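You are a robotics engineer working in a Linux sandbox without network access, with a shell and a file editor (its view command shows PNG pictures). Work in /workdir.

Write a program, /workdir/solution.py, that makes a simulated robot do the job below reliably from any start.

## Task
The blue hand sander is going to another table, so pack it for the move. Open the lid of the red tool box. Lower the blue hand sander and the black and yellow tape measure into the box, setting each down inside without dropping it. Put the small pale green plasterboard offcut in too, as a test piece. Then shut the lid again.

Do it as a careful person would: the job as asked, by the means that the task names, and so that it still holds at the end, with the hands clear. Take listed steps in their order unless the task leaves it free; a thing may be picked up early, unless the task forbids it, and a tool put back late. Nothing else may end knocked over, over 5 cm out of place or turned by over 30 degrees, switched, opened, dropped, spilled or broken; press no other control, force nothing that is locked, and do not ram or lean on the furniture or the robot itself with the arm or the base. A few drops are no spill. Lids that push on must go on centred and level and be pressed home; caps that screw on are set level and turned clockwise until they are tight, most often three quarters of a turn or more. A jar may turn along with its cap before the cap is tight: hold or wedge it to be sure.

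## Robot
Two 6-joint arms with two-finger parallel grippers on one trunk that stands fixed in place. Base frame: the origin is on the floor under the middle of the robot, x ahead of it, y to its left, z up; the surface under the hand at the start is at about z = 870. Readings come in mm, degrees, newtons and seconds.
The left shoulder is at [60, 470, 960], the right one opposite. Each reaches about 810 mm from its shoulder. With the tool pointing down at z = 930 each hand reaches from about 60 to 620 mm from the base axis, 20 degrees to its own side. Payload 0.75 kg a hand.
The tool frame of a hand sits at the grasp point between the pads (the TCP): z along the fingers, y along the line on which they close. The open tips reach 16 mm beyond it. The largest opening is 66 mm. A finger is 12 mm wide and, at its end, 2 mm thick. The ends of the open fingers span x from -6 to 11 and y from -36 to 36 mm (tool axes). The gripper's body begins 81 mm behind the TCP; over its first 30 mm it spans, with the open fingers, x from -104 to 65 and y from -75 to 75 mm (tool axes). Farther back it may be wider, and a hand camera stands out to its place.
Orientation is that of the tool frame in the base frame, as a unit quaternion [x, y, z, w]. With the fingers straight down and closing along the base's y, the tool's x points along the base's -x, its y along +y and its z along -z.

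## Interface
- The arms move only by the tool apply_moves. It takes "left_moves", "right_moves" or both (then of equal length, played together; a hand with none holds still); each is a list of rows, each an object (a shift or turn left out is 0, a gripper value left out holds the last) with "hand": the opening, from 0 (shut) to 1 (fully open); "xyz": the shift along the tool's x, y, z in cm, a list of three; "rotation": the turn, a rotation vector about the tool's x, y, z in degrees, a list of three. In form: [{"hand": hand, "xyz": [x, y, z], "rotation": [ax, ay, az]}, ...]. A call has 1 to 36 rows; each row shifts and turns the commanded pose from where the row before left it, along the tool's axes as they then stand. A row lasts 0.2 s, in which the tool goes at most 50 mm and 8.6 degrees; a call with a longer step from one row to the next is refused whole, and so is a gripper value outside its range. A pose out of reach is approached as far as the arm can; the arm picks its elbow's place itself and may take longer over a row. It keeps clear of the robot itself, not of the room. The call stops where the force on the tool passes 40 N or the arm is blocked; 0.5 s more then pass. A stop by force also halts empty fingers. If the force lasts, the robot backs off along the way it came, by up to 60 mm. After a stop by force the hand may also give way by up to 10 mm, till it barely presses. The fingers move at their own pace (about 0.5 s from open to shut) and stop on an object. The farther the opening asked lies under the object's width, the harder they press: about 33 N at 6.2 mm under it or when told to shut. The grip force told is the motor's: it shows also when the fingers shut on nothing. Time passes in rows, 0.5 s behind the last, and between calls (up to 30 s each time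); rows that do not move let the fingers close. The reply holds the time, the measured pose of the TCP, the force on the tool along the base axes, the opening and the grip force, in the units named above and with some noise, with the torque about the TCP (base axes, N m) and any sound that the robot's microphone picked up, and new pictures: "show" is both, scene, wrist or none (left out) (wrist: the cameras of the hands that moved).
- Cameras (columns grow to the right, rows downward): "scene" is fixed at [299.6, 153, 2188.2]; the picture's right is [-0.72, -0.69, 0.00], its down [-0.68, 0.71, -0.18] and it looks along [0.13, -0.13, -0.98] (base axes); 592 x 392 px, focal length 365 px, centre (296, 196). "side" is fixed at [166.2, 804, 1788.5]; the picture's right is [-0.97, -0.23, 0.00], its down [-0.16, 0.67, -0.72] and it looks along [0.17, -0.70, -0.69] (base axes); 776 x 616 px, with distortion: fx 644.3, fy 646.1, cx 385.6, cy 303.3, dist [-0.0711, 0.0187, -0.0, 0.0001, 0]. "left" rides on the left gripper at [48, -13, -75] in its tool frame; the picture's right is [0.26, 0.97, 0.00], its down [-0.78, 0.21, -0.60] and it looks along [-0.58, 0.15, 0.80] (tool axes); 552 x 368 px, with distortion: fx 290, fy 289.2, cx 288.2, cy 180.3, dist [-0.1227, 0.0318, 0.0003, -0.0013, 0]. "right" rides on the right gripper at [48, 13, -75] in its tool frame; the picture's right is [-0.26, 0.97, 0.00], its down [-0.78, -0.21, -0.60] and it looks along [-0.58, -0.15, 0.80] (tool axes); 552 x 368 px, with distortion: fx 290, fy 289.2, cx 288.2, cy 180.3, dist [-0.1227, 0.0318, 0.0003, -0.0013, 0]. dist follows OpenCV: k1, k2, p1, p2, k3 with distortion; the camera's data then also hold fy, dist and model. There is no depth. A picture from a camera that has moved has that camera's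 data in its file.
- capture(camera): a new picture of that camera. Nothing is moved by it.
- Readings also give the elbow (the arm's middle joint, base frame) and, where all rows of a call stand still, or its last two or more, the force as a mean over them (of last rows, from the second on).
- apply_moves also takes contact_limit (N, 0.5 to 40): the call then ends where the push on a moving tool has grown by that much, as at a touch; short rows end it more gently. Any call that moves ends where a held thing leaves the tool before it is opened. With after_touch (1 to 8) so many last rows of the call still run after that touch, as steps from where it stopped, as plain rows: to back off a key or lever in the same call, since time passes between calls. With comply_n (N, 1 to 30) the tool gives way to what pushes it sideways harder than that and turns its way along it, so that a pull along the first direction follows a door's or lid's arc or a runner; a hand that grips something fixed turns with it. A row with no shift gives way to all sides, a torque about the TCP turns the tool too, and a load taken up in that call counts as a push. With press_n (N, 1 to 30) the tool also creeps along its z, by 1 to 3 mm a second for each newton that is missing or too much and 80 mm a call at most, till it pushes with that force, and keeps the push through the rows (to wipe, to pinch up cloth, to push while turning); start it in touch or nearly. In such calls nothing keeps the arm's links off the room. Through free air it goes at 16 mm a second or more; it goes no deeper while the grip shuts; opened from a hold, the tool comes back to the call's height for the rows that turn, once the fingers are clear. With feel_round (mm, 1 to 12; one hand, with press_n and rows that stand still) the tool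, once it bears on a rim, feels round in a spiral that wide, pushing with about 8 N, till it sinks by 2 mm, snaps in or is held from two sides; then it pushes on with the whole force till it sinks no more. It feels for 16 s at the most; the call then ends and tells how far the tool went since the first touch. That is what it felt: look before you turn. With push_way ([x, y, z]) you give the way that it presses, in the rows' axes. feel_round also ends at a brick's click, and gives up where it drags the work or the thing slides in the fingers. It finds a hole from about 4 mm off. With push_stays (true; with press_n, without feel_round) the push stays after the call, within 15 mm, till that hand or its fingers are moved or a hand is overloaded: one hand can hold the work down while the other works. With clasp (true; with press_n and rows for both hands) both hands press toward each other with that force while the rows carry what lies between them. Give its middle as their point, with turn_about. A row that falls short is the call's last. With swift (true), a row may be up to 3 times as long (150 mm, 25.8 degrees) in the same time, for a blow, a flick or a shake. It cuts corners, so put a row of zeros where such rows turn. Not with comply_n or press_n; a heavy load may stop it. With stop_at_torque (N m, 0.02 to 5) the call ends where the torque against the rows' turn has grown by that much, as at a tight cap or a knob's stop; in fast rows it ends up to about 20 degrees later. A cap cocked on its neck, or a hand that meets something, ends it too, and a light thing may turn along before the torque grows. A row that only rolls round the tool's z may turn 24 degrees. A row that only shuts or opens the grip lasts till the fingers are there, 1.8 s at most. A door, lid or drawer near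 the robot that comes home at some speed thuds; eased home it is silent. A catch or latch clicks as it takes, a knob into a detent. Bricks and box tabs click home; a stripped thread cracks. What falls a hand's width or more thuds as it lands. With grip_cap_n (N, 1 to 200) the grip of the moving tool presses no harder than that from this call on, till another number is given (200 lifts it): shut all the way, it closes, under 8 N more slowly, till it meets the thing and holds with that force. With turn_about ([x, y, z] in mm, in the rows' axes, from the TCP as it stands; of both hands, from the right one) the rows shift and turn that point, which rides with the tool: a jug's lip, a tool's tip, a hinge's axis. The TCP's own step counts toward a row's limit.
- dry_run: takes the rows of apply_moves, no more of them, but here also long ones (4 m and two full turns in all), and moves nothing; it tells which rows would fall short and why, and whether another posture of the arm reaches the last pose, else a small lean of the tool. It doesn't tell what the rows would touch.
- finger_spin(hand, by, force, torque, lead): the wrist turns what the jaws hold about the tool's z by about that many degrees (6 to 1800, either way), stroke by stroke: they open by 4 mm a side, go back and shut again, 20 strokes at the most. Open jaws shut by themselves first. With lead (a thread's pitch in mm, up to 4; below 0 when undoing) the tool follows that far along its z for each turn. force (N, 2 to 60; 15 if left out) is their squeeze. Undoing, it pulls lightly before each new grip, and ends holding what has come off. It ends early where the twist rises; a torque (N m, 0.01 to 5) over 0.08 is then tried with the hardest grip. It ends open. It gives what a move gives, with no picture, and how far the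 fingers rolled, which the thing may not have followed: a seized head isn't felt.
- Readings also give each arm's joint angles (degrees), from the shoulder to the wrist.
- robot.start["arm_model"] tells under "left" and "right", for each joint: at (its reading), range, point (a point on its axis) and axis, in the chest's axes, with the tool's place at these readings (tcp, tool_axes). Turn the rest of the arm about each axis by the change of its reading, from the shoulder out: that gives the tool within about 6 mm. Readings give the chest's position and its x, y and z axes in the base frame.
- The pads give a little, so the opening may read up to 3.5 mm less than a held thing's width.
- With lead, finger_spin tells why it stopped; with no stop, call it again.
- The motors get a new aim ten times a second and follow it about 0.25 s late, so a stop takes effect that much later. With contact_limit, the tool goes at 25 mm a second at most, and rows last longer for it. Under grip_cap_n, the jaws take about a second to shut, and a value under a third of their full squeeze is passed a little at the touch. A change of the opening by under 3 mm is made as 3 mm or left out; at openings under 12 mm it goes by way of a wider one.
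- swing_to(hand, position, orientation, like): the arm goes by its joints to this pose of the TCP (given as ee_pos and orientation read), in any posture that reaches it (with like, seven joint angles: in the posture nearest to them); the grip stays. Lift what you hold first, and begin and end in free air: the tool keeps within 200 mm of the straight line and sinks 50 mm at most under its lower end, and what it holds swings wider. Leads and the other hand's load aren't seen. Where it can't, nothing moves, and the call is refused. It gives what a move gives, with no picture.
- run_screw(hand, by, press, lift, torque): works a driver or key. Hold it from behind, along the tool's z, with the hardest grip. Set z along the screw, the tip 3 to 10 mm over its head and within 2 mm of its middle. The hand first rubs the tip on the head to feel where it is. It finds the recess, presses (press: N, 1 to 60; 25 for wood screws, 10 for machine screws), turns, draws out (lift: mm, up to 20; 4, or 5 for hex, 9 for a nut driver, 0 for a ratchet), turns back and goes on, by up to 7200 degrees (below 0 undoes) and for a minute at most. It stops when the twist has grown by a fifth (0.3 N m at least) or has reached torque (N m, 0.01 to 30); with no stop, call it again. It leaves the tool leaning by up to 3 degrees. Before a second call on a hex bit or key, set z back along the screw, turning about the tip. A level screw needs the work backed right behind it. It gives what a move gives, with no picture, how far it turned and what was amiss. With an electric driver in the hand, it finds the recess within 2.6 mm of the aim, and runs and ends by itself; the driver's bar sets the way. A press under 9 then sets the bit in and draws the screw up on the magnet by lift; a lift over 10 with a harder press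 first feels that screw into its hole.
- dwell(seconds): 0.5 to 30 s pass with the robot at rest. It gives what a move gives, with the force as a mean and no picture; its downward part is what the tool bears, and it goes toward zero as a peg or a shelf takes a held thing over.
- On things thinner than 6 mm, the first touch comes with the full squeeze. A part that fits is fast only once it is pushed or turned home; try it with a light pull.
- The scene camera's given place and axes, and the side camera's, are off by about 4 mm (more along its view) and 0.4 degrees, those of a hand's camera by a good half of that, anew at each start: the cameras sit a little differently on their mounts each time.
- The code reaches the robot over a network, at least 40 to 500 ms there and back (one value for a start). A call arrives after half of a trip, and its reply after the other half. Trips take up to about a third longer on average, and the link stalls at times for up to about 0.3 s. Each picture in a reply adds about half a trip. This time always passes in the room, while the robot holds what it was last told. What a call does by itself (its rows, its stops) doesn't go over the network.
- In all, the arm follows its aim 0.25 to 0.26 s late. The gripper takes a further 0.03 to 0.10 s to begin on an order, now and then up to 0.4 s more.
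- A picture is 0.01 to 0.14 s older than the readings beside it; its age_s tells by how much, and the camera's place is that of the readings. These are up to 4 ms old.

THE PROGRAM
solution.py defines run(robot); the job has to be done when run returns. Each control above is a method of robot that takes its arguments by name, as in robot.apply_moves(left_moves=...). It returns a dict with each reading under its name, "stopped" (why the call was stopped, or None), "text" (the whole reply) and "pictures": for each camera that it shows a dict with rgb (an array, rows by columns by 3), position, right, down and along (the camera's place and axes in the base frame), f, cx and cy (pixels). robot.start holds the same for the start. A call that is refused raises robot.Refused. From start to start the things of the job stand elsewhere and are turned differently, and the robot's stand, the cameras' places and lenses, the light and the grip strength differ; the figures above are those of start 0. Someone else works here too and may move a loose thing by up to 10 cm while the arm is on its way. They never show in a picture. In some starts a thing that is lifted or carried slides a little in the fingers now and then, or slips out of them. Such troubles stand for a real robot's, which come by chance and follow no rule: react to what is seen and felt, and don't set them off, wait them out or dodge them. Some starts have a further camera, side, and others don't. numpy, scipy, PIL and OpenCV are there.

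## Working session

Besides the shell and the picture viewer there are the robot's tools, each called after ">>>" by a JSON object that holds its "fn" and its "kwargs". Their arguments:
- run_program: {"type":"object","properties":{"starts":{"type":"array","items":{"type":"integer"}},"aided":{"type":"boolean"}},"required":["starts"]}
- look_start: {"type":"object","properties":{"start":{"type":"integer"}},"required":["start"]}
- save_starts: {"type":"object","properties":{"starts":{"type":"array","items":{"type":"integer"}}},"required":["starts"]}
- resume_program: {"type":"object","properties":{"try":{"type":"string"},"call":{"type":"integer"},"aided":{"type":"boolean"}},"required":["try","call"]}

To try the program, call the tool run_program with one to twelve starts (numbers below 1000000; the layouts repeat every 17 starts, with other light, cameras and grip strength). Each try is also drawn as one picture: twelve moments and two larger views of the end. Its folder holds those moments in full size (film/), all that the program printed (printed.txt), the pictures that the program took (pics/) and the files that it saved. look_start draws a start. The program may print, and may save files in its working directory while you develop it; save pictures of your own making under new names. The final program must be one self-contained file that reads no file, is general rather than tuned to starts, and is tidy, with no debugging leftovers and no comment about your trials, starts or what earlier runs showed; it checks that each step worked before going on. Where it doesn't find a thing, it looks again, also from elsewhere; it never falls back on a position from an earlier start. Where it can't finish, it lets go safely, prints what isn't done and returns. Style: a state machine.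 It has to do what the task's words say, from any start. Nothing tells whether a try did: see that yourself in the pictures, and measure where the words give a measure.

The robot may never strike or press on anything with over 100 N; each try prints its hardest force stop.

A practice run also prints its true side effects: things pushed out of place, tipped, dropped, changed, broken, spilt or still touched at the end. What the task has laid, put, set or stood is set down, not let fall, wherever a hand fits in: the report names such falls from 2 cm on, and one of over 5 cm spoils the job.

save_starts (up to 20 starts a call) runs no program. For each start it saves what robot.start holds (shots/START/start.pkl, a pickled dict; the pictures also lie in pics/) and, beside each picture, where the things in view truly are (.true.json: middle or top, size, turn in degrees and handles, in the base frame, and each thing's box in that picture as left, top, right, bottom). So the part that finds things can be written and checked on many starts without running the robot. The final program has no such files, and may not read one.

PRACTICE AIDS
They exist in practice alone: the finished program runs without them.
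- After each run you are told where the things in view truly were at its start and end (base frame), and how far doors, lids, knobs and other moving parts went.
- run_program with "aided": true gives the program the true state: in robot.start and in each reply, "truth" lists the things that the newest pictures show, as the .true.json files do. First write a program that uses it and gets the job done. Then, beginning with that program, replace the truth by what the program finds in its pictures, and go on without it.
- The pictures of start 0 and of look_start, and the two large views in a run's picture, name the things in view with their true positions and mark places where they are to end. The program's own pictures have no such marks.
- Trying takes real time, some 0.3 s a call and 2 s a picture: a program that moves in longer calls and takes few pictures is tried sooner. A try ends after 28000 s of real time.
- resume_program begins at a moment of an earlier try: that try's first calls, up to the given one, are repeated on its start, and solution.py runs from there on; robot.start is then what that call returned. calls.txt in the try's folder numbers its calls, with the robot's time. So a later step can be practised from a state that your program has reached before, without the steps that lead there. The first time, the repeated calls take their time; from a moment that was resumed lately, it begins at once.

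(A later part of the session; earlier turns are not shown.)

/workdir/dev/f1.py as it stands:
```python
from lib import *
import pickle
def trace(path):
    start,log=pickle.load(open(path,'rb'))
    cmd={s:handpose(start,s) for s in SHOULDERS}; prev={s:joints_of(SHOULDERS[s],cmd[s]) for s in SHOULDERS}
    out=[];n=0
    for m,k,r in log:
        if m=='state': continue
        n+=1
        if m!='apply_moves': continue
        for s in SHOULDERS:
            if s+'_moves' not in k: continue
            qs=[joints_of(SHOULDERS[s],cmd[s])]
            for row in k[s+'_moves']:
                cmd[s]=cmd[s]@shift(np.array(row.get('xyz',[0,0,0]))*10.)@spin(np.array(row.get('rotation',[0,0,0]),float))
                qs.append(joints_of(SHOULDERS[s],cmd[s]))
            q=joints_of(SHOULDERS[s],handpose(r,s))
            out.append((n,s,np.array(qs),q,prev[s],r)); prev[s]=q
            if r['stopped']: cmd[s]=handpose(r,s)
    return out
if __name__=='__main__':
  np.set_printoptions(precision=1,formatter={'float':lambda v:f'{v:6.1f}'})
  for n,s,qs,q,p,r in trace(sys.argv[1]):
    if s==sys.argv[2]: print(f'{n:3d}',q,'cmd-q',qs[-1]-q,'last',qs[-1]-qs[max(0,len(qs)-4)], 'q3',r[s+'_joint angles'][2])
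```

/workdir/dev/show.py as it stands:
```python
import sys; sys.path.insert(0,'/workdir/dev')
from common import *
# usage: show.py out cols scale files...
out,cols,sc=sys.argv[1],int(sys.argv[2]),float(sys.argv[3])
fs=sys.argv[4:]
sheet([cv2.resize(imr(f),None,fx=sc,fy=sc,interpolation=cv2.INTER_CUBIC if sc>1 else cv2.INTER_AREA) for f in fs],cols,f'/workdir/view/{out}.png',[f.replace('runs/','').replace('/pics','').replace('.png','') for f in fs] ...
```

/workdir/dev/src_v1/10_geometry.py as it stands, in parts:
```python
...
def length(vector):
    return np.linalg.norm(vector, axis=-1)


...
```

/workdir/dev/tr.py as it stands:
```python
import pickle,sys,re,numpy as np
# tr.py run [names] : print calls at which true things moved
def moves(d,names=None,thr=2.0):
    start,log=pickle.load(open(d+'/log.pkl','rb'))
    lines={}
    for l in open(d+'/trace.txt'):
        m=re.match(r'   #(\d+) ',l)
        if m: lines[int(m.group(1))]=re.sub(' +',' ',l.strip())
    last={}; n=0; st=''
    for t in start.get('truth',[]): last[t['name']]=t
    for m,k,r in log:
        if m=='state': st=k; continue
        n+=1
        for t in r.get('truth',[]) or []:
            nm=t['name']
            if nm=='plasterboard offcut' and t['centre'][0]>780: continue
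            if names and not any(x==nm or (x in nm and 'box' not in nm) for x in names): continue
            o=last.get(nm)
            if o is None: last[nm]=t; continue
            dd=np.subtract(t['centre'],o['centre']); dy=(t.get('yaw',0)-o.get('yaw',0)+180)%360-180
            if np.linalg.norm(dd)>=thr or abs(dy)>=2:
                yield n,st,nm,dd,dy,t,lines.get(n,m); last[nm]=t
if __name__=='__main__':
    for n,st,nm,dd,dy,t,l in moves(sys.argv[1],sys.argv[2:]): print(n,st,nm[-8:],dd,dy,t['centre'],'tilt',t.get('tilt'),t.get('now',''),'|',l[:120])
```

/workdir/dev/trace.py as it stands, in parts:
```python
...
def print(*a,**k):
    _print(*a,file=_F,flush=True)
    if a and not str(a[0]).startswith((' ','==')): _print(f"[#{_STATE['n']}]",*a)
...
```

>>> {"fn": "run_program", "kwargs": {"starts": [17,18,19,20,30,33], "aided": true}}

```text
start 17: the program ran to its end; ended at 365 s after 185 calls; force stops 0; side effects: none; picture: runs/013_start17/film.png
truly, at the start (base frame, mm): fitter's tool box lid middle [464.0, -23.0, 1037.0], turned to -0.0 degrees (shut 0.0, open 105.0); hand sander middle [462.0, 330.0, 911.0], turned -107.0 degrees; fitter's tool box middle [465.0, -23.0, 931.0], turned -109.0 degrees; tape measure middle [443.0, -432.0, 903.0], turned -113.0 degrees; plasterboard offcut middle [655.0, -442.0, 880.0], turned -29.0 degrees; steel pipe middle [577.0, 522.0, 902.0], turned -90.0 degrees
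truly, at the end (base frame, mm): fitter's tool box lid middle [470.0, -25.0, 1037.0], turned to -0.0 degrees (shut 0.0, open 105.0); hand sander middle [455.0, 64.0, 915.0], turned -108.0 degrees; fitter's tool box middle [471.0, -25.0, 931.0], turned -108.0 degrees; tape measure middle [502.0, -59.0, 907.0], turned -154.0 degrees; plasterboard offcut middle [448.0, -145.0, 880.0], turned -94.0 degrees; steel pipe middle [577.0, 522.0, 902.0], turned -90.0 degrees
truly, parts that move: fitter's tool box lid turns from 0 (shut) to 105 (open) degrees: -0 at the start, -0 to 105 on the way, -0 at the end
[#185] done: the sander, the tape measure and the offcut are in the box, and its lid is shut
raise_lid pick set_down pick set_down pick set_down take_open_lid finish t=364.4

start 18: the program ran to its end; ended at 486 s after 296 calls; force stops 1, the hardest at 40 N; side effects: none; picture: runs/013_start18/film.png
truly, at the start (base frame, mm): fitter's tool box lid middle [448.0, 41.0, 1037.0], turned to -0.0 degrees (shut 0.0, open 105.0); hand sander middle [462.0, 420.0, 911.0], turned 142.0 degrees; fitter's tool box middle [449.0, 41.0, 931.0], turned -85.0 degrees; tape measure middle [538.0, -342.0, 903.0], turned 75.0 degrees; plasterboard offcut middle [643.0, -345.0, 880.0], turned -106.0 degrees; steel pipe middle [527.0, 572.0, 902.0], turned -90.0 degrees
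truly, at the end (base frame, mm): fitter's tool box lid middle [457.0, 46.0, 1037.0], turned to -0.0 degrees (shut 0.0, open 105.0); hand sander middle [417.0, 126.0, 915.0], turned 96.0 degrees; fitter's tool box middle [458.0, 46.0, 931.0], turned -85.0 degrees; tape measure middle [501.0, 15.0, 907.0], turned -116.0 degrees; plasterboard offcut middle [454.0, -73.0, 880.0], turned -131.0 degrees; steel pipe middle [527.0, 572.0, 902.0], turned -90.0 degrees
truly, parts that move: fitter's tool box lid turns from 0 (shut) to 105 (open) degrees: -0 at the start, -0 to 105 on the way, -0 at the end
[#287] ease_shut: the left arm stopped short: stopped in row 3 (left hand): the force on the tool passed its limit at 40 N (the readings are from after the stop); the commanded pose is now the measured one
[#296] done: the sander, the tape measure and the offcut are in the box, and its lid is shut
drag pick set_down pick set_down raise_lid pick set_down pick set_down pick set_down take_open_lid recover finish t=486.0

start 19: the program ran to its end; ended at 363 s after 194 calls; force stops 0; side effects: none; picture: runs/013_start19/film.png
truly, at the start (base frame, mm): fitter's tool box lid middle [418.0, -46.0, 1037.0], turned to -0.0 degrees (shut 0.0, open 105.0); hand sander middle [390.0, 271.0, 911.0], turned 173.0 degrees; fitter's tool box middle [419.0, -46.0, 931.0], turned -91.0 degrees; tape measure middle [502.0, -336.0, 903.0], turned 57.0 degrees; plasterboard offcut middle [617.0, -373.0, 880.0], turned 143.0 degrees; steel pipe middle [527.0, 522.0, 902.0], turned -90.0 degrees
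truly, at the end (base frame, mm): fitter's tool box lid middle [431.0, -48.0, 1037.0], turned to -0.0 degrees (shut 0.0, open 105.0); hand sander middle [394.0, 39.0, 915.0], turned 90.0 degrees; fitter's tool box middle [432.0, -48.0, 931.0], turned -90.0 degrees; tape measure middle [475.0, -80.0, 907.0], turned 45.0 degrees; plasterboard offcut middle [417.0, -162.0, 880.0], turned 74.0 degrees; steel pipe middle [527.0, 522.0, 902.0], turned -90.0 degrees
truly, parts that move: fitter's tool box lid turns from 0 (shut) to 105 (open) degrees: -0 at the start, -0 to 105 on the way, -0 at the end
[#194] done: the sander, the tape measure and the offcut are in the box, and its lid is shut
raise_lid pick set_down pick set_down pick set_down take_open_lid finish t=362.5

start 20: the program ran to its end; ended at 333 s after 196 calls; force stops 0; side effects: none; picture: runs/013_start20/film.png
truly, at the start (base frame, mm): fitter's tool box lid middle [419.0, 10.0, 1037.0], turned to -0.0 degrees (shut 0.0, open 105.0); hand sander middle [449.0, 328.0, 911.0], turned -174.0 degrees; fitter's tool box middle [420.0, 10.0, 931.0], turned -82.0 degrees; tape measure middle [335.0, -369.0, 903.0], turned -72.0 degrees; plasterboard offcut middle [672.0, -339.0, 880.0], turned -68.0 degrees; steel pipe middle [527.0, 522.0, 902.0], turned -90.0 degrees
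truly, at the end (base frame, mm): fitter's tool box lid middle [434.0, 9.0, 1037.0], turned to -0.0 degrees (shut 0.0, open 105.0); hand sander middle [391.0, 96.0, 915.0], turned 99.0 degrees; fitter's tool box middle [435.0, 10.0, 931.0], turned -82.0 degrees; tape measure middle [480.0, -16.0, 907.0], turned -128.0 degrees; plasterboard offcut middle [439.0, -106.0, 880.0], turned -127.0 degrees; steel pipe middle [527.0, 522.0, 902.0], turned -90.0 degrees
truly, parts that move: fitter's tool box lid turns from 0 (shut) to 105 (open) degrees: -0 at the start, -0 to 105 on the way, -0 at the end
[#196] done: the sander, the tape measure and the offcut are in the box, and its lid is shut
drag raise_lid pick set_down pick set_down pick set_down take_open_lid finish t=333.1

start 30: the program ran to its end; ended at 370 s after 229 calls; force stops 0; side effects: none; picture: runs/013_start30/film.png
truly, at the start (base frame, mm): fitter's tool box lid middle [361.0, -42.0, 1037.0], turned to -0.0 degrees (shut 0.0, open 105.0); hand sander middle [433.0, 289.0, 911.0], turned 38.0 degrees; fitter's tool box middle [362.0, -42.0, 931.0], turned -84.0 degrees; tape measure middle [552.0, -418.0, 903.0], turned -109.0 degrees; plasterboard offcut middle [724.0, -358.0, 880.0], turned 158.0 degrees; steel pipe middle [527.0, 472.0, 902.0], turned -90.0 degrees
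truly, at the end (base frame, mm): fitter's tool box lid middle [380.0, -26.0, 1037.0], turned to -0.0 degrees (shut 0.0, open 105.0); hand sander middle [340.0, 63.0, 915.0], turned -82.0 degrees; fitter's tool box middle [381.0, -26.0, 931.0], turned -83.0 degrees; tape measure middle [427.0, -44.0, 907.0], turned -129.0 degrees; plasterboard offcut middle [385.0, -141.0, 880.0], turned 67.0 degrees; steel pipe middle [527.0, 472.0, 902.0], turned -90.0 degrees
truly, parts that move: fitter's tool box lid turns from 0 (shut) to 105 (open) degrees: -0 at the start, -0 to 105 on the way, -0 at the end
[#229] done: the sander, the tape measure and the offcut are in the box, and its lid is shut
pick set_down raise_lid pick set_down pick set_down pick set_down take_open_lid finish t=370.1

start 33: the program ran to its end; ended at 756 s after 386 calls; force stops 12, the hardest at 40 N; side effects: tool box was pushed out of place; picture: runs/013_start33/film.png
truly, at the start (base frame, mm): fitter's tool box lid middle [464.0, -73.0, 1037.0], turned to -0.0 degrees (shut 0.0, open 105.0); hand sander middle [503.0, 276.0, 911.0], turned 17.0 degrees; fitter's tool box middle [465.0, -73.0, 931.0], turned -88.0 degrees; tape measure middle [391.0, -465.0, 903.0], turned 0.0 degrees; plasterboard offcut middle [719.0, -457.0, 880.0], turned -62.0 degrees; steel pipe middle [577.0, 422.0, 902.0], turned -90.0 degrees
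truly, at the end (base frame, mm): fitter's tool box lid middle [530.0, -69.0, 1037.0], turned to -0.0 degrees (shut 0.0, open 105.0); hand sander middle [503.0, 276.0, 911.0], turned 17.0 degrees; fitter's tool box middle [532.0, -69.0, 931.0], turned -90.0 degrees; tape measure middle [391.0, -465.0, 903.0], turned 0.0 degrees; plasterboard offcut middle [505.0, -585.0, 876.0], turned 30.0 degrees; steel pipe middle [577.0, 422.0, 902.0], turned -90.0 degrees
truly, parts that move: fitter's tool box lid turns from 0 (shut) to 105 (open) degrees: -0 at the start, -0 to 19.5 on the way, -0 at the end
d: the right arm stopped short: stopped in row 3 (right hand): the force on the tool passed its limit at 40 N (the readings are from after the stop); the commanded pose is now the measured one
[#81] ease_shut: the right arm stopped short: stopped in row 4 (right hand): the force on the tool passed its limit at 40 N (the readings are from after the stop); the commanded pose is now the measured one
[#116] raise_lid: the right arm stopped short: stopped in row 3 (right hand): the force on the tool passed its limit at 40 N (the readings are from after the stop); the commanded pose is now the measured one
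[#120] ease_shut: the right arm stopped short: stopped in row 2 (right hand): the force on the tool passed its limit at 40 N (the readings are from after the stop); the commanded pose is now the measured one
[#147] raise_lid: the right arm stopped short: stopped in row 3 (right hand): the force on the tool passed its limit at 40 N (the readings are from after the stop); the commanded pose is now the measured one
[#173] raise_lid: the right arm stopped short: stopped in row 3 (right hand): the force on the tool passed its limit at 40 N (the readings are from after the stop); the commanded pose is now the measured one
[#198] raise_lid: the right arm stopped short: stopped in row 3 (right hand): the force on the tool passed its limit at 40 N (the readings are from after the stop); the commanded pose is now the measured one
[#256] pick: the plasterboard offcut is not where it was expected
[#317] raise_lid: the right arm stopped short: stopped in row 3 (right hand): the force on the tool passed its limit at 40 N (the readings are from after the stop); the commanded pose is now the measured one
[#346] raise_lid: the right arm stopped short: stopped in row 3 (right hand): the force on the tool passed its limit at 40 N (the readings are from after the stop); the commanded pose is now the measured one
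[#376] raise_lid: the right arm stopped short: stopped in row 3 (right hand): the force on the tool passed its limit at 40 N (the readings are from after the stop); the commanded pose is now the measured one
[#386] not done: the hand sander is not in the box; the tape measure is not in the box; the plasterboard offcut is not in the box
drag raise_lid recover recover raise_lid recover recover raise_lid recover recover raise_lid recover raise_lid recover raise_lid recover pick set_down pick recover pick set_down raise_lid recover raise_lid recover raise_lid give_up t=755.5
```

```bash
cd /workdir; sed 's/  */ /g' runs/013_start33/trace.txt | cut -c1-140 | sed -n '/== raise_lid/,$p' | head -62; echo; sed 's/  */ /g' runs/012_start16/trace.txt | cut -c1-140| grep -A16 -m1 '== raise_lid'; sed 's/  */ /g' runs/013_start18/trace.txt | cut -c1-140| grep -A34 -m1 '== lower_lid'
```

```text
== raise_lid #24
 #25 t56 l grip<raise_lid n2 p[ 295. 468. 1160.] e[-5.4 -1.5 2. ] r0.3 lag0.3 g50.0 F[1 1 0]
 #26 t64 l travel<raise_lid n36 p[ 297. 138. 1031.] e[-11.5 13.2 -0.4] r0.7 lag-0.1 g50.0 F[-3 13 2]
 #27 t65 l travel<raise_lid n1 p[ 307. 124. 1031.] e[-0.8 -0. -0.8] r0.8 lag-0.5 g50.0 F[-3 14 2]
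 #28 t68 r travel<view_of_lid n15 p[ 373. -231. 1204.] e[ 2. 0.8 -1.8] r0.6 lag-1.6 g66.0 F[-14 -12 -17]
 #29 seen ('[464. -66. 867.] 2.2', np.float64(1.0)) q0.86 m176 x[ 2.3 -0.3 -2.6 -0. -1.1 0.1 -3. ]
 #30 t73 r travel<take_handle n16 p[ 458. -158. 1114.] e[ 2. -0.1 -2.7] r0.5 lag1.6 g66.0 F[4 1 7]
 #31 t74 r grip<take_handle n2 p[ 458. -158. 1114.] e[ 2.6 -0.1 -2.8] r0.4 lag1.5 g56.0 F[1 1 4]
 #32 t75 r take_handle<raise_lid n2 p[ 459. -135. 1095.] e[-1.1 -0.8 -3.4] r0.8 lag-3.3 g56.0 F[-16 -9 -6]
 #33 t76 r take_handle<raise_lid n3 p[ 464. -115. 1085.] e[0.5 0.2 1.7] r0.6 lag-4.5 g56.0 F[-13 -8 -3]
 #34 t78 r take_handle<raise_lid n3 p[ 467. -95. 1075.] e[0. 0.8 7.3] r0.8 lag2.5 g55.8 F[-14 -9 -1]
 #35 t78 r settle<take_handle n1 p[ 467. -95. 1074.] e[0.3 1. 6.9] r0.9 lag14.1 g55.6 F[-8 -4 8]
 #36 t79 r settle<take_handle n1 p[ 468. -95. 1075.] e[1.1 0.9 7.3] r1.0 lag20.7 g55.6 F[11 6 20]
 #37 t80 r settle<take_handle n1 p[ 466. -94. 1075.] e[-0.1 1.5 7.1] r1.2 lag27.0 g55.2 F[14 8 24]
 #38 t81 r settle<take_handle n1 p[ 465. -95. 1074.] e[-1.2 1.3 6.8] r1.1 lag32.9 g55.2 F[15 7 26]
 #39 t82 r grip<take_handle n2 p[ 462. -95. 1070.] e[-4.4 0.9 3. ] r0.7 lag29.1 g22.0 F[-6 -3 15]
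 #40 t84 r swing_handle<turn_by_handle n3 p[ 465. -94. 1070.] e[ -4.5 0.6 -10. ] r2.3 lag12.5 g22.4 F[-24 -10 1]
 #41 t85 r swing_handle<turn_by_handle n3 p[ 479. -95. 1069.] e[ 1.5 -0.3 -19.2] r2.5 lag-5.5 g21.8 F[-26 -10 -9]
 #42 t86 r swing_handle<turn_by_handle n3 p[ 490. -97. 1082.] e[ 4. -2.6 -14.5] r2.0 lag-18.0 g22.0 F[-28 -10 -18]
 #43 t88 r swing_handle<turn_by_handle n3 p[ 501. -99. 1096.] e[0. 0. 0.] r0.0 lag0.0 g22.0 F[-3 -1 -2]
raise_lid: the right arm stopped short: stopped in row 3 (right hand): the force on the tool passed its limit at 40 N (the readings are from
== recover #43
 #44 t89 l wait<recover n2 p[ 309. 122. 1031.] e[ 0.3 -2.5 -1. ] r0.7 lag-0.7 g50.0 F[ 0 1 -2]
 #45 t90 r wait<recover n2 p[ 501. -99. 1096.] e[-0.1 -0. -0. ] r0.0 lag0.0 g22.0 F[-3 0 0]
== ease_shut #45
 #46 t92 r swing_handle<turn_by_handle n4 p[ 494. -100. 1089.] e[ 5.8 -5.8 -8.3] r1.3 lag-25.3 g22.0 F[32 11 3]
 #47 t93 r swing_handle<turn_by_handle n3 p[ 484. -96. 1083.] e[ 3.1 -1.7 -8.7] r1.0 lag-31.4 g22.0 F[32 12 0]
 #48 t94 r swing_handle<turn_by_handle n3 p[ 476. -95. 1078.] e[0. 0. 0.] r0.0 lag0.0 g22.0 F[-22 -9 -12]
ease_shut: the right arm stopped short: stopped in row 3 (right hand): the force on the tool passed its limit at 40 N (the readings are from
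== recover #48
 #49 t95 l wait<recover n2 p[ 309. 122. 1031.] e[ 0.4 -2.7 -0.8] r0.6 lag-0.5 g50.0 F[ 0 0 -2]
 #50 t96 r wait<recover n2 p[ 476. -95. 1078.] e[0.2 0. 0.2] r0.3 lag0.2 g22.0 F[-20 -9 -11]
== ease_shut #50
 #51 t98 r swing_handle<turn_by_handle n4 p[ 471. -96. 1070.] e[ 3.4 -0.8 -7.7] r1.1 lag-23.2 g22.0 F[23 11 -1] heard: click
 #52 t99 r grip<leave_handle n2 p[ 470. -95. 1082.] e[ 1.6 -0.4 4. ] r0.9 lag-11.6 g56.0 F[14 7 2]
 #53 t101 r leave_handle<ease_shut n5 p[ 460. -160. 1138.] e[-1. -3.5 9.5] r1.2 lag-13.1 g56.0 F[ -1 0 -10]
 #54 t107 r travel<leave_handle n26 p[ 301. -471. 1156.] e[ 0.2 -1.1 -1.6] r1.5 lag-3.6 g56.0 F[12 1 9]
 #55 t109 r grip<leave_handle n2 p[ 300. -472. 1157.] e[-0.8 -1.7 -1.5] r1.4 lag-3.5 g66.0 F[ 0 2 -2]
== survey #55
 #56 t117 l travel<park n36 p[ 300. 469. 1149.] e[ 0.2 -0.9 -9.3] r3.7 lag-15.3 g50.0 F[ 3 -1 -9]
 #57 t118 l travel<park n1 p[ 298. 472. 1158.] e[-2.4 1.8 0.2] r0.8 lag-5.5 g50.0 F[ 2 -1 -9]
 #58 box True [476. -66. 870.] 2.9 0 q0.91 m155 x[ 7.8 0.2 0.4 -0. -0. 0.8 2.3]
 hand sander True [504. 287. 870.] 16.9 False
 tape measure True [ 392. -460. 870.] 4.1 False
 plasterboard offcut True [ 595. -478. 870.] -75.8 False
== decide #58
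== raise_lid #58
 #59 t124 l grip<raise_lid n2 p[ 297. 471. 1160.] e[-2.7 1.5 2.2] r0.7 lag-3.5 g50.0 F[ 5 0 -2]
 #60 t132 l travel<raise_lid n36 p[ 306. 137. 1034.] e[-10.7 14.7 1.9] r0.4 lag2.2 g50.0 F[-3 13 2]
 #61 t133 l travel<raise_lid n1 p[ 317. 123. 1034.] e[0.6 0.7 2.6] r0.4 lag2.9 g50.0 F[-3 13 3]
 #62 t137 r travel<view_of_lid n14 p[ 379. -236. 1205.] e[ 1.9 -2.4 4. ] r1.3 lag4.1 g66.0 F[-13 -9 -16]
 #63 seen ('[478. -66. 872.] 2.9', np.float64(-1.2)) q0.87 m172 x[-2.5 -1.7 1.8 -0.4 1.2 -0.1 2.8]
 #64 t141 r travel<take_handle n16 p[ 468. -160. 1123.] e[ 2.3 -2.1 6.2] r1.0 lag10.5 g66.0 F[4 2 7]
 #65 t142 r grip<take_handle n2 p[ 469. -160. 1122.] e[ 3.4 -2.1 5.5] r1.3 lag9.8 g56.0 F[1 1 6]
 #66 t144 r take_handle<raise_lid n2 p[ 473. -137. 1100.] e[ 2.7 -2.4 1.4] r0.7 lag5.9 g56.0 F[-13 -7 -4]
 #67 t145 r take_handle<raise_lid n3 p[ 474. -116. 1085.] e[ 0.2 -0.5 2.1] r0.5 lag5.7 g56.0 F[-16 -9 -6]
 #68 t146 r take_handle<raise_lid n3 p[ 478. -95. 1076.] e[0.6 1.4 8.4] r0.8 lag13.8 g55.8 F[-13 -10 1]
 #69 t147 r settle<take_handle n1 p[ 479. -93. 1076.] e[1.2 2.9 7.9] r1.2 lag22.3 g55.6 F[-3 -2 8]
 #70 t148 r settle<take_handle n1 p[ 477. -92. 1075.] e[-0.4 3.8 7.8] r1.6 lag28.5 g55.6 F[ 8 5 16]
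 #71 t149 r settle<take_handle n1 p[ 476. -94. 1075.] e[-1.5 2.4 7.6] r1.5 lag35.2 g55.2 F[11 7 22]
 #72 t150 r settle<take_handle n1 p[ 477. -96. 1075.] e[-1.1 0.5 7.5] r1.1 lag41.7 g55.0 F[ 6 3 23]
 #73 t151 r grip<take_handle n2 p[ 474. -97. 1071.] e[-3.4 -0.6 3.1] r0.8 lag37.3 g22.0 F[ 1 2 21]

== raise_lid #28
 #29 t57 l grip<raise_lid n2 p[ 300. 469. 1160.] e[ 0. -0.7 2.1] r0.7 lag-1.3 g49.9 F[ 1 1 -3]
 #30 t65 l travel<raise_lid n36 p[ 284. 153. 1030.] e[-21.8 32.2 -1.5] r0.9 lag-1.5 g49.9 F[-2 12 2]
 #31 t66 l travel<raise_lid n2 p[ 304. 125. 1030.] e[-0.9 4. -1.2] r1.0 lag-1.2 g49.9 F[-4 13 2]
 #32 t69 r travel<view_of_lid n14 p[ 370. -239. 1205.] e[-1.2 -4.4 -0.8] r0.8 lag-0.8 g66.0 F[-13 -11 -17]
 #33 seen ('[465. -68. 870.] 2.7', np.float64(-0.0)) q0.85 m175 x[ 0.1 -0. -0.2 -0.1 0. 0. -0. ]
 #34 t73 r travel<take_handle n16 p[ 454. -159. 1121.] e[-0.9 0.8 3.5] r0.6 lag3.4 g66.0 F[3 2 8]
 #35 t74 r grip<take_handle n2 p[ 455. -160. 1118.] e[0.7 0.3 1.2] r0.6 lag1.1 g56.1 F[4 1 5]
 #36 t75 r take_handle<raise_lid n2 p[ 460. -136. 1099.] e[ 0.5 -3.5 3.1] r0.8 lag3.0 g56.1 F[ 0 -2 4]
 #37 t76 r settle<take_handle n1 p[ 461. -133. 1094.] e[ 1. 0. -1.4] r0.2 lag1.4 g56.1 F[-6 -3 0]
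 #38 t78 r take_handle<raise_lid n5 p[ 466. -97. 1074.] e[-0.3 1.6 6.4] r1.2 lag9.1 g55.8 F[-13 -8 3]
 #39 t79 r grip<take_handle n2 p[ 466. -95. 1070.] e[0.1 3. 2.4] r0.6 lag5.1 g22.0 F[-1 -4 9]
 #40 t84 r swing_handle<turn_by_handle n22 p[ 495. -91. 1092.] e[-4.2 5.7 -9.3] r1.5 lag-6.4 g22.0 F[-32 -14 -14]
 #41 t86 r swing_handle<turn_by_handle n3 p[ 504. -90. 1098.] e[0. 0. 0.] r0.0 lag0.0 g22.0 F[2 0 0]
raise_lid: the right arm stopped short: stopped in row 3 (right hand): the force on the tool passed its limit at 40 N (the readings are from
== recover #41
 #42 t87 l wait<recover n2 p[ 306. 122. 1030.] e[ 0.9 1.4 -1.8] r0.9 lag-1.8 g49.9 F[0 1 1]
== lower_lid #266
 #267 t438 r turn_on_finger<lower_lid n10 p[ 397. -160. 1049.] e[ 1. -4.2 -4.2] r1.3 lag-0.0 g50.4 F[2 2 4]
 #268 t438 r settle<turn_on_finger n1 p[ 397. -160. 1050.] e[ 0.4 -4. -3.6] r1.1 lag-4.7 g50.0 F[ -6 -11 0]
 #269 t439 r settle<turn_on_finger n1 p[ 397. -155. 1052.] e[ 0.8 0.6 -2. ] r0.4 lag-18.6 g50.0 F[ 0 -1 -11]
 #270 t443 l travel<view_of_lid n15 p[ 348. 224. 1226.] e[-1. -3.7 -0.8] r0.2 lag-0.8 g66.0 F[-11 10 -13]
 #271 seen ('[438. 48. 871.] 6.2', np.float64(24.3)) q0.82 m144 x[ 1.8 0.8 1.1 -0.2 -0.8 -0.3 -0.7]
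 #272 t446 l travel<take_handle n11 p[ 476. 144. 1160.] e[0.2 0.2 2.6] r0.9 lag1.3 g66.0 F[-6 3 0]
 #273 t448 l grip<take_handle n2 p[ 477. 143. 1159.] e[ 1. -0.2 1.6] r0.8 lag0.3 g56.0 F[-8 3 -2]
 #274 t449 l take_handle<lower_lid n2 p[ 476. 121. 1136.] e[ 0.7 0.2 -3.1] r0.7 lag4.2 g56.0 F[2 1 6]
 #275 t450 l take_handle<lower_lid n3 p[ 475. 102. 1123.] e[-0.3 0.3 -0.2] r0.6 lag4.7 g56.0 F[2 0 6]
 #276 t451 l take_handle<lower_lid n3 p[ 478. 86. 1113.] e[2.6 3.7 6.1] r0.9 lag10.8 g55.6 F[-2 4 7]
 #277 t452 l settle<take_handle n1 p[ 476. 82. 1113.] e[1.5 0.1 5.7] r1.2 lag16.0 g55.6 F[-7 6 6]
 #278 t453 l settle<take_handle n1 p[ 476. 83. 1112.] e[1.5 0.5 4.9] r1.1 lag20.5 g55.2 F[-5 5 8]
 #279 t454 l settle<take_handle n1 p[ 476. 83. 1111.] e[1.4 1.4 4.3] r0.8 lag24.3 g55.2 F[-1 6 11]
 #280 t455 l settle<take_handle n1 p[ 476. 83. 1111.] e[0.7 0.9 4.1] r0.6 lag27.9 g55.2 F[ 5 3 16]
 #281 t456 l grip<take_handle n2 p[ 475. 82. 1107.] e[0.3 0.3 0.1] r0.6 lag23.9 g22.4 F[ 9 0 19]
== ease_shut #281
 #282 t457 r ease_shut n2 p[ 398. -150. 1045.] e[-2.6 5.2 0.4] r1.1 lag-2.4 g50.0 F[-6 -2 3]
 #283 t460 r leave_lid<ease_shut n8 p[ 318. -164. 1046.] e[ 2.1 -0. 1.6] r1.0 lag-9.9 g50.4 F[ 6 12 -5]
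 #284 t461 r grip<leave_lid n2 p[ 317. -165. 1047.] e[ 0.9 -1.1 2.4] r1.1 lag-9.2 g66.0 F[ 4 9 -4]
 #285 t462 l swing_handle<turn_by_handle n3 p[ 456. 73. 1080.] e[-10.2 -7.9 -20.8] r4.0 lag-29.9 g22.0 F[ 22 -13 1]
 #286 t464 l swing_handle<turn_by_handle n3 p[ 456. 76. 1081.] e[ -1.2 -4.2 -13.1] r1.4 lag-39.9 g22.0 F[ 25 -18 -3]
 #287 t465 l swing_handle<turn_by_handle n3 p[ 451. 76. 1075.] e[0. 0. 0.] r0.0 lag0.0 g22.0 F[-17 10 -5]
ease_shut: the left arm stopped short: stopped in row 3 (left hand): the force on the tool passed its limit at 40 N (the readings are from a
== recover #287
 #288 t466 l wait<recover n2 p[ 451. 76. 1076.] e[0.1 0. 0.1] r0.2 lag0.1 g22.0 F[-17 8 -4]
 #289 t467 r wait<recover n2 p[ 317. -166. 1047.] e[ 0.7 -1.5 2.6] r1.3 lag-9.0 g66.0 F[ 0 -1 2]
== ease_shut #289
 #290 t469 l swing_handle<turn_by_handle n5 p[ 446. 77. 1071.] e[ 3.5 -2.2 -8. ] r0.9 lag-20.9 g22.4 F[ 25 -18 0] heard: click
 #291 t470 l grip<leave_handle n2 p[ 444. 78. 1081.] e[ 1.4 -0.5 2.1] r0.6 lag-10.7 g56.0 F[12 -8 0]
 #292 t472 l leave_handle<ease_shut n5 p[ 423. 142. 1137.] e[-2.5 4. 7.9] r1.3 lag-6.4 g56.0 F[11 -6 1]
 #293 t477 l travel<leave_handle n22 p[ 300. 471. 1159.] e[-0.7 1.6 0.2] r1.3 lag-1.8 g56.0 F[11 -1 5]
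 #294 t478 l grip<leave_handle n2 p[ 299. 472. 1160.] e[-1.6 2.2 1. ] r1.1 lag-1.0 g66.0 F[12 -1 8]
== survey #294
 #295 t486 r travel<park n34 p[ 302. -464. 1157.] e[ 1.7 5.4 -2.2] r0.8 lag-8.9 g66.0 F[ 3 1 -7]
```

```bash
cd /workdir/dev; cat > f4.py <<'E'
from f1 import *
import re
np.set_printoptions(precision=0)
for d in sorted(sum((glob.glob(a) for a in sys.argv[1:]),[])):
    lines={}
    for l in open(d+'/trace.txt'):
        m=re.match(r'   #(\d+) t\d+ . (\S+)',l)
        if m: lines[int(m.group(1))]=m.group(2)
    R=[];free=[]
    for n,s,qs,q,p,r in trace(d+'/log.pkl'):
        F=np.array(r[s+'_wrist_force'])
        if lines.get(n,'').startswith('swing_handle'): R.append((length(F)+(40 if r['stopped'] else 0),n,s,q,F,qs[-1]-q,np.array(r[s+'_ft_torque'])))
        if lines.get(n,'').startswith('travel<view_of_lid') and s=='right': free.append(length(F))
    R2=[r for r in R if r[0]<40]; w=max(R2,key=lambda r:r[0])
    print(d[-10:],w[2][0],f'#{w[1]} |F|{w[0]:.0f}',w[4],'q',w[3],'lag',(w[5]*10).round(),'tq',w[6]*10,'free',np.round(free[:1]),'stops',len(R)-len(R2))
E
python3 f4.py '../runs/01[123]_start*' | sed 's/  */ /g'
```

```text
Traceback (most recent call last):
  File "/workdir/dev/f4.py", line 14, in <module>
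    R2=[r for r in R if r[0]<40]; w=max(R2,key=lambda r:r[0])
                                    ~~~^^^^^^^^^^^^^^^^^^^^^^
ValueError: max() iterable argument is empty
```

```bash
cd /workdir/dev; sed -i 's/    R2=\[r for r in R if r\[0\]<40\]; w=/    R2=[r for r in R if r[0]<40]\n    if not R2: continue\n    w=/' f4.py; python3 f4.py '../runs/01[123]_start*' | sed 's/  */ /g;s/\.//g'
```

```text
012_start1 l #89 |F|28 [-24 11 -10] q [-29 40 43 -48 73 54] lag [ 6 2 -5 -10 -1 3] tq [-1 -4 3] free [19] stops 1
12_start10 r #38 |F|30 [-24 -13 -13] q [ 30 37 48 45 75 -50] lag [-3 -3 -7 9 -3 1] tq [-0 -2 -0] free [21] stops 0
12_start11 r #20 |F|30 [-24 -12 -12] q [ 31 33 49 36 83 -55] lag [-7 -1 -3 12 -4 -2] tq [-1 -2 -1] free [16] stops 0
12_start12 l #60 |F|28 [-23 12 -9] q [-29 35 51 -51 78 53] lag [ 5 -1 -3 -14 -3 2] tq [ 2 -2 2] free [26] stops 0
12_start13 r #70 |F|28 [-23 -13 -10] q [ 34 39 47 48 85 -55] lag [-11 -2 -10 11 2 1] tq [-1 -1 -2] free [16] stops 1
12_start14 r #60 |F|29 [-24 -13 -11] q [ 34 35 52 47 73 -46] lag [-7 -5 -2 12 -4 -5] tq [-1 -1 -3] free [20] stops 0
12_start15 r #20 |F|29 [-22 -15 -13] q [ 41 36 44 30 73 -36] lag [ -9 1 -14 10 4 -3] tq [-1 -3 -3] free [18] stops 0
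12_start16 r #64 |F|38 [-33 -15 -14] q [ 25 51 23 47 89 -62] lag [ -4 14 -14 4 2 6] tq [ 1 -4 -2] free [26] stops 1
012_start9 r #59 |F|30 [-24 -10 -16] q [ 30 27 57 31 88 -42] lag [-8 -2 -5 8 -2 -5] tq [-0 -1 -0] free [11] stops 0
13_start17 r #23 |F|35 [-25 -15 -19] q [ 32 35 49 38 62 -44] lag [ -4 -9 -14 18 2 -3] tq [ 1 -2 -2] free [23] stops 0
13_start18 l #122 |F|32 [-24 12 -17] q [-29 37 49 -47 69 58] lag [ 6 -10 -8 -20 0 6] tq [ 1 -1 2] free [19] stops 1
13_start19 r #27 |F|31 [-23 -11 -18] q [ 30 36 50 46 75 -60] lag [ -4 -12 -9 18 0 -6] tq [-3 -4 -5] free [19] stops 0
13_start20 l #41 |F|29 [-21 12 -16] q [-36 35 52 -39 65 52] lag [ 8 -9 -9 -15 -1 7] tq [-1 -2 2] free [22] stops 0
13_start30 r #63 |F|26 [-19 -9 -16] q [ 35 34 54 47 78 -61] lag [-5 -9 -6 16 2 -2] tq [ 0 -3 -4] free [18] stops 0
13_start33 r #77 |F|39 [-32 -11 -20] q [ 25 45 37 46 81 -69] lag [ 0 -12 4 4 -3 -6] tq [-1 -1 -3] free [25] stops 12
```

```bash
cd /workdir; sed 's/  */ /g' runs/013_start30/trace.txt | cut -c1-120 | sed -n '/== raise_lid/,/== survey/p' | head -48; sed 's/  */ /g' runs/013_start30/trace.txt | cut -c1-120 | sed -n '/== take_open_lid/,/== survey/p'; cd dev; python3 tr.py ../runs/013_start30 "fitter's tool box" | cut -c1-110; grep -h ' load' ../runs/013_*/trace.txt | sed 's/  */ /g;s/\(0\...\)[0-9]*/\1/'
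```

```text
== raise_lid #47
 #48 t87 l grip<raise_lid n2 p[ 296. 472. 1161.] e[-4. 1.6 2.4] r0.7 lag0.8 g50.0 F[ 2 -1 0]
 #49 t95 l travel<raise_lid n36 p[ 215. 153. 1154.] e[ 15.7 9.6 122.9] r4.9 lag128.9 g50.0 F[0 0 5]
 #50 t97 l travel<raise_lid n6 p[ 198. 143. 1030.] e[-1.8 -0.5 -2. ] r0.8 lag2.5 g50.0 F[-1 -1 5]
 #51 t101 r travel<view_of_lid n18 p[ 300. -217. 1205.] e[ 1.9 1.6 -1. ] r0.7 lag-0.6 g65.9 F[ -8 -9 -13]
 #52 seen ('[370. -35. 870.] 6.1', np.float64(-0.2)) q0.90 m174 x[ 0.5 0.2 -0.2 -0.1 -0. 0.1 -0.2]
 #53 t105 r travel<take_handle n14 p[ 375. -126. 1117.] e[ 2.7 0.1 -1.5] r0.7 lag3.2 g65.9 F[1 2 6]
 #54 t106 r grip<take_handle n2 p[ 376. -126. 1116.] e[ 3.5 0.1 -2.4] r0.7 lag2.3 g55.9 F[-3 0 3]
 #55 t107 r take_handle<raise_lid n2 p[ 372. -104. 1099.] e[ 0.1 -1.2 -0.4] r0.2 lag3.0 g55.9 F[2 1 6]
 #56 t108 r take_handle<raise_lid n3 p[ 371. -83. 1081.] e[-1.9 0.6 -2.9] r0.5 lag-3.2 g55.9 F[-9 -9 -3]
 #57 t109 r take_handle<raise_lid n3 p[ 374. -64. 1071.] e[1.6 0. 3.5] r0.5 lag-2.8 g55.9 F[-10 -11 -3]
 #58 t110 r grip<take_handle n2 p[ 372. -62. 1070.] e[-0.6 2.8 2.1] r0.5 lag-4.2 g22.1 F[-4 -4 1]
 #59 t112 r swing_handle<turn_by_handle n3 p[ 375. -60. 1070.] e[-3.4 0.5 -7.3] r1.3 lag-8.6 g22.1 F[-19 -11 -7]
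 #60 t113 r swing_handle<turn_by_handle n3 p[ 382. -60. 1079.] e[-2.5 0.6 -5.7] r1.2 lag-14.1 g21.9 F[-19 -9 -12]
 #61 t114 r swing_handle<turn_by_handle n3 p[ 393. -59. 1091.] e[ 1.5 0.3 -0.4] r0.3 lag-14.6 g22.1 F[-19 -7 -15]
 #62 t115 r swing_handle<turn_by_handle n3 p[ 401. -58. 1098.] e[2. 0.5 0. ] r0.2 lag-14.8 g22.1 F[-20 -9 -15]
 #63 t116 r swing_handle<turn_by_handle n3 p[ 408. -59. 1103.] e[ 0.9 -1.2 -0.7] r0.5 lag-15.8 g22.1 F[-19 -9 -16]
== prop_lid #63
 #64 box True [377. -34. 870.] 5.6 20.0 q0.74 m74 x[ 8. 0.7 0. -0. 0. -0.6 -1.1]
 #65 t118 l prop_lid n2 p[ 233. 147. 1032.] e[-0.9 -1.8 -0.5] r0.6 lag-9.2 g50.0 F[ -3 -13 -6]
 #66 t119 l prop_lid n6 p[ 295. 155. 1032.] e[ 0.8 0.7 -0.4] r0.3 lag-10.2 g50.0 F[ 0 -14 -5]
 #67 t121 l prop_lid n4 p[ 295. 154. 1051.] e[ 1.6 -0. -3.4] r1.5 lag-15.1 g50.0 F[ 2 0 -12]
 #68 t122 r grip<leave_handle n2 p[ 409. -59. 1107.] e[ 2.7 -1.1 3.7] r0.8 lag-11.5 g56.2 F[-7 -4 -6]
 #69 t124 r leave_handle<prop_lid n4 p[ 426. -116. 1156.] e[1.6 1.6 2.5] r1.0 lag-20.1 g56.2 F[ 0 1 -7]
 #70 t128 r travel<leave_handle n21 p[ 300. -469. 1158.] e[-0.5 0.9 -0.5] r0.3 lag-2.2 g56.2 F[11 1 8]
 #71 t130 r grip<leave_handle n2 p[ 300. -470. 1158.] e[-1. 0.4 -0.5] r0.3 lag-2.2 g65.9 F[10 1 6]
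 #72 box True [377. -35. 870.] 6.4 23.2 q0.85 m117 x[-0. -1.1 -0.1 0. 0. 0.8 3.2]
== swing_open #72
 #73 t132 l turn_on_finger<swing_open n11 p[ 355. 159. 1141.] e[-2.7 -0.9 -3.2] r0.3 lag-18.8 g50.0 F[ -1 -3 -10]
 #74 t133 l settle<turn_on_finger n1 p[ 357. 159. 1144.] e[-0.5 -0.6 0. ] r0.2 lag-18.5 g50.2 F[-1 -3 -9]
 #75 t138 l grip<turn_by_side_wall n2 p[ 357. 158. 1148.] e[-0.4 -1.9 4.1] r0.9 lag-14.4 g5.7 F[ 2 -6 0]
 #76 t140 l turn_by_side_wall<swing_open n5 p[ 400. 164. 1168.] e[ 0.9 1.3 -2. ] r0.8 lag-8.6 g5.4 F[-6 13 -6]
 #77 t141 l turn_by_side_wall<swing_open n4 p[ 437. 167. 1174.] e[ 2.1 0.5 -5.4] r1.0 lag-10.8 g5.4 F[-8 17 -8]
 #78 t142 l turn_by_side_wall<swing_open n4 p[ 472. 168. 1176.] e[-0.4 -2.6 -4.3] r0.6 lag-15.1 g5.1 F[ -9 15 -10]
 #79 t144 l turn_by_side_wall<swing_open n4 p[ 508. 171. 1173.] e[-1.5 -4.2 -1.8] r0.6 lag-17.2 g5.4 F[-13 12 -10]
 #80 t145 l grip<turn_by_side_wall n2 p[ 510. 171. 1181.] e[ 1.1 -3.7 5.9] r1.6 lag-9.5 g50.0 F[-1 0 -1]
 #81 t148 l leave_lid<swing_open n8 p[ 426. 171. 1179.] e[1.2 4. 3.9] r0.9 lag-12.4 g50.0 F[ 6 -11 -2]
 #82 t149 l grip<leave_lid n2 p[ 425. 171. 1179.] e[0.9 4.3 3.9] r0.9 lag-12.4 g65.9 F[ 5 -8 -2]
== survey #82
== take_open_lid #191
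 #192 t303 l grip<take_open_lid n2 p[ 297. 471. 1158.] e[-3.8 0.4 -0.2] r0.5 lag-1.7 g49.7 F[ 5 -1 6]
 #193 t308 l travel<take_open_lid n24 p[ 424. 175. 1159.] e[ 0.6 0.4 -4.2] r0.7 lag0.5 g49.7 F[-2 1 5]
 #194 box True [380. -26. 870.] 5.4 105 q0.76 m107 x[-1. -0.1 -0.2 0. -0. 0. -0. ]
 #195 t310 l take_open_lid n3 p[ 472. 179. 1161.] e[-1.6 -0.5 -2. ] r0.4 lag-3.4 g49.7 F[-9 10 -2]
 #196 t310 l settle<take_open_lid n1 p[ 474. 179. 1164.] e[ 0.6 -1.2 0.2] r0.3 lag-3.2 g49.7 F[-7 10 -3]
 #197 t312 l take_open_lid n5 p[ 523. 184. 1164.] e[-0.1 -0.8 0.6] r0.4 lag-4.0 g49.7 F[-10 10 -2]
 #198 t316 l grip<turn_by_side_wall n2 p[ 522. 177. 1165.] e[-1. -7.7 1.5] r1.3 lag-3.1 g5.1 F[-7 3 0]
 #199 t318 l turn_by_side_wall<take_open_lid n5 p[ 480. 173. 1177.] e[0.8 0.2 4.4] r0.6 lag-7.6 g5.1 F[ 12 -12 4]
 #200 t320 l turn_by_side_wall<take_open_lid n5 p[ 431. 168. 1177.] e[-4. -0.4 7.2] r1.1 lag0.9 g5.1 F[ 8 -12 8]
 #201 t321 l turn_by_side_wall<take_open_lid n5 p[ 392. 164. 1158.] e[-0.3 -0.3 1.8] r0.7 lag2.7 g5.1 F[ 5 -12 7]
 #202 t323 l turn_by_side_wall<take_open_lid n5 p[ 354. 162. 1129.] e[-1.6 0.8 -3. ] r0.9 lag2.2 g5.4 F[ 3 -3 4]
 #203 t324 l grip<turn_by_side_wall n2 p[ 354. 164. 1126.] e[-1.4 3. -6.5] r1.5 lag-1.4 g50.5 F[ 0 -1 5]
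== lower_lid #203
 #204 t327 l turn_on_finger<lower_lid n10 p[ 299. 166. 1051.] e[ 2.4 2.8 -2.4] r1.0 lag-0.1 g50.5 F[ 0 -1 4]
 #205 t328 l settle<turn_on_finger n1 p[ 298. 165. 1051.] e[ 1.4 2.1 -2.7] r1.0 lag-6.4 g50.5 F[ 2 -6 -2]
 #206 t332 r travel<view_of_lid n17 p[ 325. -210. 1232.] e[1.3 2. 0.9] r0.2 lag1.1 g65.9 F[ -8 -10 -14]
 #207 seen ('[381. -21. 871.] 5.4', np.float64(22.4)) q0.78 m139 x[ 5.9 5.2 0.4 0.5 -1.5 2.1 -2.6]
 #208 t335 r travel<take_handle n12 p[ 433. -108. 1153.] e[ 1.8 0.6 -2.1] r0.8 lag1.5 g65.9 F[-4 -3 1]
 #209 t336 r grip<take_handle n2 p[ 435. -107. 1152.] e[ 3.8 1.6 -3.4] r0.5 lag0.2 g55.9 F[5 3 7]
 #210 t337 r take_handle<lower_lid n2 p[ 427. -86. 1135.] e[ 0.3 -0. -0.9] r0.7 lag3.7 g55.9 F[2 1 7]
 #211 t338 r take_handle<lower_lid n3 p[ 424. -68. 1119.] e[ 0.7 -1.1 -1.3] r0.4 lag3.4 g55.9 F[2 0 6]
 #212 t340 r take_handle<lower_lid n3 p[ 421. -49. 1105.] e[ 0.8 -1.1 0.7] r0.3 lag4.1 g55.9 F[4 1 8]
 #213 t341 r grip<take_handle n2 p[ 417. -47. 1103.] e[-3.1 1.3 -1.1] r0.8 lag2.4 g22.4 F[-9 -7 2]
== ease_shut #213
 #214 t342 l ease_shut n2 p[ 299. 164. 1041.] e[0.5 0.5 2.3] r0.5 lag1.6 g50.5 F[-2 -1 7]
 #215 t344 l leave_lid<ease_shut n8 p[ 214. 155. 1036.] e[-0.5 -0.1 -3. ] r0.4 lag-2.9 g50.5 F[ 3 11 2]
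 #216 t345 l grip<leave_lid n2 p[ 213. 155. 1035.] e[-1. -0.1 -3.4] r0.3 lag-3.3 g65.9 F[3 9 1]
 #217 t346 r swing_handle<turn_by_handle n3 p[ 406. -48. 1095.] e[-2.2 -0.5 -2. ] r0.9 lag-15.2 g22.4 F[13 7 5]
 #218 t348 r swing_handle<turn_by_handle n3 p[ 400. -48. 1089.] e[-1.3 0. -1.9] r0.6 lag-16.0 g22.4 F[13 6 6]
 #219 t349 r swing_handle<turn_by_handle n3 p[ 394. -48. 1082.] e[-0.2 0.6 -1.6] r0.4 lag-16.5 g22.4 F[12 6 4]
 #220 t350 r swing_handle<turn_by_handle n3 p[ 387. -49. 1074.] e[-0.8 -0. -2.4] r0.2 lag-17.8 g22.4 F[12 8 2]
 #221 t351 r swing_handle<ease_shut n1 p[ 386. -50. 1072.] e[-0.1 -0.2 -1.7] r0.4 lag-19.0 g22.4 F[11 10 2]
 #222 t351 r swing_handle<ease_shut n1 p[ 384. -50. 1070.] e[ 0.3 -0.2 -0.6] r0.7 lag-17.5 g22.4 F[11 8 4] heard: click
 #223 t353 r grip<leave_handle n2 p[ 387. -51. 1074.] e[ 3.2 -1.1 3. ] r1.2 lag-13.9 g56.4 F[10 7 1]
 #224 t354 r leave_handle<ease_shut n4 p[ 376. -108. 1123.] e[-1.2 3.6 1.6] r1.3 lag-10.6 g56.4 F[11 10 2]
 #225 t360 r travel<leave_handle n25 p[ 301. -470. 1156.] e[ 0.2 0.7 -2. ] r0.6 lag-4.0 g56.4 F[ 6 1 -2]
 #226 t361 r grip<leave_handle n2 p[ 300. -471. 1157.] e[-0.6 -0.8 -1.4] r0.7 lag-3.3 g65.9 F[ 6 -2 0]
== survey #226
58 raise_lid tool box [7. 3. 0.] 1.0 [369.0, -39.0, 931.0] tilt 0  | #58 t110 r grip<take_handle n2 p[ 372. -6
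60 raise_lid tool box [2. 0. 0.] 0.0 [371.0, -39.0, 931.0] tilt 0  | #60 t113 r swing_handle<turn_by_handle n3
63 raise_lid tool box [ 0. -3.  1.] 0.0 [371.0, -42.0, 932.0] tilt 0  | #63 t116 r swing_handle<turn_by_handle
75 swing_open tool box [-2.  7. -1.] 0.0 [369.0, -35.0, 931.0] tilt 0  | #75 t138 l grip<turn_by_side_wall n2 
76 swing_open tool box [-2.  0.  0.] 0.0 [367.0, -35.0, 931.0] tilt 0  | #76 t140 l turn_by_side_wall<swing_op
78 swing_open tool box [ 1. -1.  2.] 0.0 [368.0, -36.0, 933.0] tilt 1  | #78 t142 l turn_by_side_wall<swing_op
79 swing_open tool box [ 6.  2. -1.] -1.0 [374.0, -34.0, 932.0] tilt 0  | #79 t144 l turn_by_side_wall<swing_o
198 take_open_lid tool box [ 3.  3. -1.] 1.0 [377.0, -31.0, 931.0] tilt 0  | #198 t316 l grip<turn_by_side_wal
213 lower_lid tool box [3. 3. 0.] 0.0 [380.0, -28.0, 931.0] tilt 0  | #213 t341 r grip<take_handle n2 p[ 417. 
219 ease_shut tool box [2. 2. 0.] 0.0 [382.0, -26.0, 931.0] tilt 0  | #219 t349 r swing_handle<turn_by_handle 
 load hand sander 0.67 [-2.1 9. 0.7 -2.6 0.6 -1. ]
 load tape measure 0.51 [ 5.6 4.3 -1.4 -0.4 -0.7 -0.3]
 load plasterboard offcut 0.66 [-0.4 5.5 1.7 -0.4 -0.2 0.2]
 load tape measure 0.94 [ 1.1 -0.7 -4. 0.5 3. -0.3]
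 load plasterboard offcut 0.98 [-0.5 -0.8 2.5 -0.7 0.4 0.1]
 load hand sander 0.64 [-2.4 -0.1 3.7 1.8 0.4 0.2]
 load tape measure 0.52 [ 1.4 0.6 -1.8 0.2 -0.2 0.4]
 load plasterboard offcut 0.73 [ 0.1 -1.3 4. -0.4 1.6 0. ]
 load hand sander 0.67 [-4.5 -0. 2.2 -0.3 -0.3 -1.6]
 load tape measure 0.38 [ 2.5 2.3 1.4 -0.2 1.2 0.8]
 load plasterboard offcut 0.72 [-0.9 0.2 0.3 -1.8 0.3 0.1]
 load hand sander 0.67 [ 1. 1.3 -3. -0.8 -2.5 0.2]
 load tape measure 0.51 [ 4.4 7.2 -0.8 1.1 -0.7 -0.7]
 load plasterboard offcut 0.67 [-0.5 1.5 -0. -1.4 1.3 -0.2]
 load plasterboard offcut 0.98 [-0.3 2.1 -6. 0.4 0.4 0.3]
 load hand sander 0.73 [-1.9 2.3 3.9 -6.5 -2.1 -2.4]
 load tape measure 0.52 [ 3.2 5. -2.6 0.9 -1.9 -0.4]
 load plasterboard offcut 0.62 [-0.4 1.1 -3.9 -0.1 -0.4 0.6]
 load plasterboard offcut 0.97 [-0.9 -3. -3. 0.5 0.5 -0.2]
 load plasterboard offcut 0.96 [ 0. -1.6 -3.7 -0.3 1. -0.3]
```

```bash
cd /workdir; F=$(for r in 17 19 30; do grep -B1 ' load' runs/013_start$r/trace.txt | grep -o '^ *#[0-9]*' | tr -d ' #' | while read n; do printf "runs/013_start$r/fit%03d.png " $((n+1)); done; done); echo $F; python3 dev/show.py a 3 0.8 $(echo $F | cut -d' ' -f1-6,8-10)
```

```text
runs/013_start17/fit057.png runs/013_start17/fit084.png runs/013_start17/fit127.png runs/013_start19/fit063.png runs/013_start19/fit097.png runs/013_start19/fit136.png runs/013_start30/fit033.png runs/013_start30/fit098.png runs/013_start30/fit136.png runs/013_start30/fit173.png
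```

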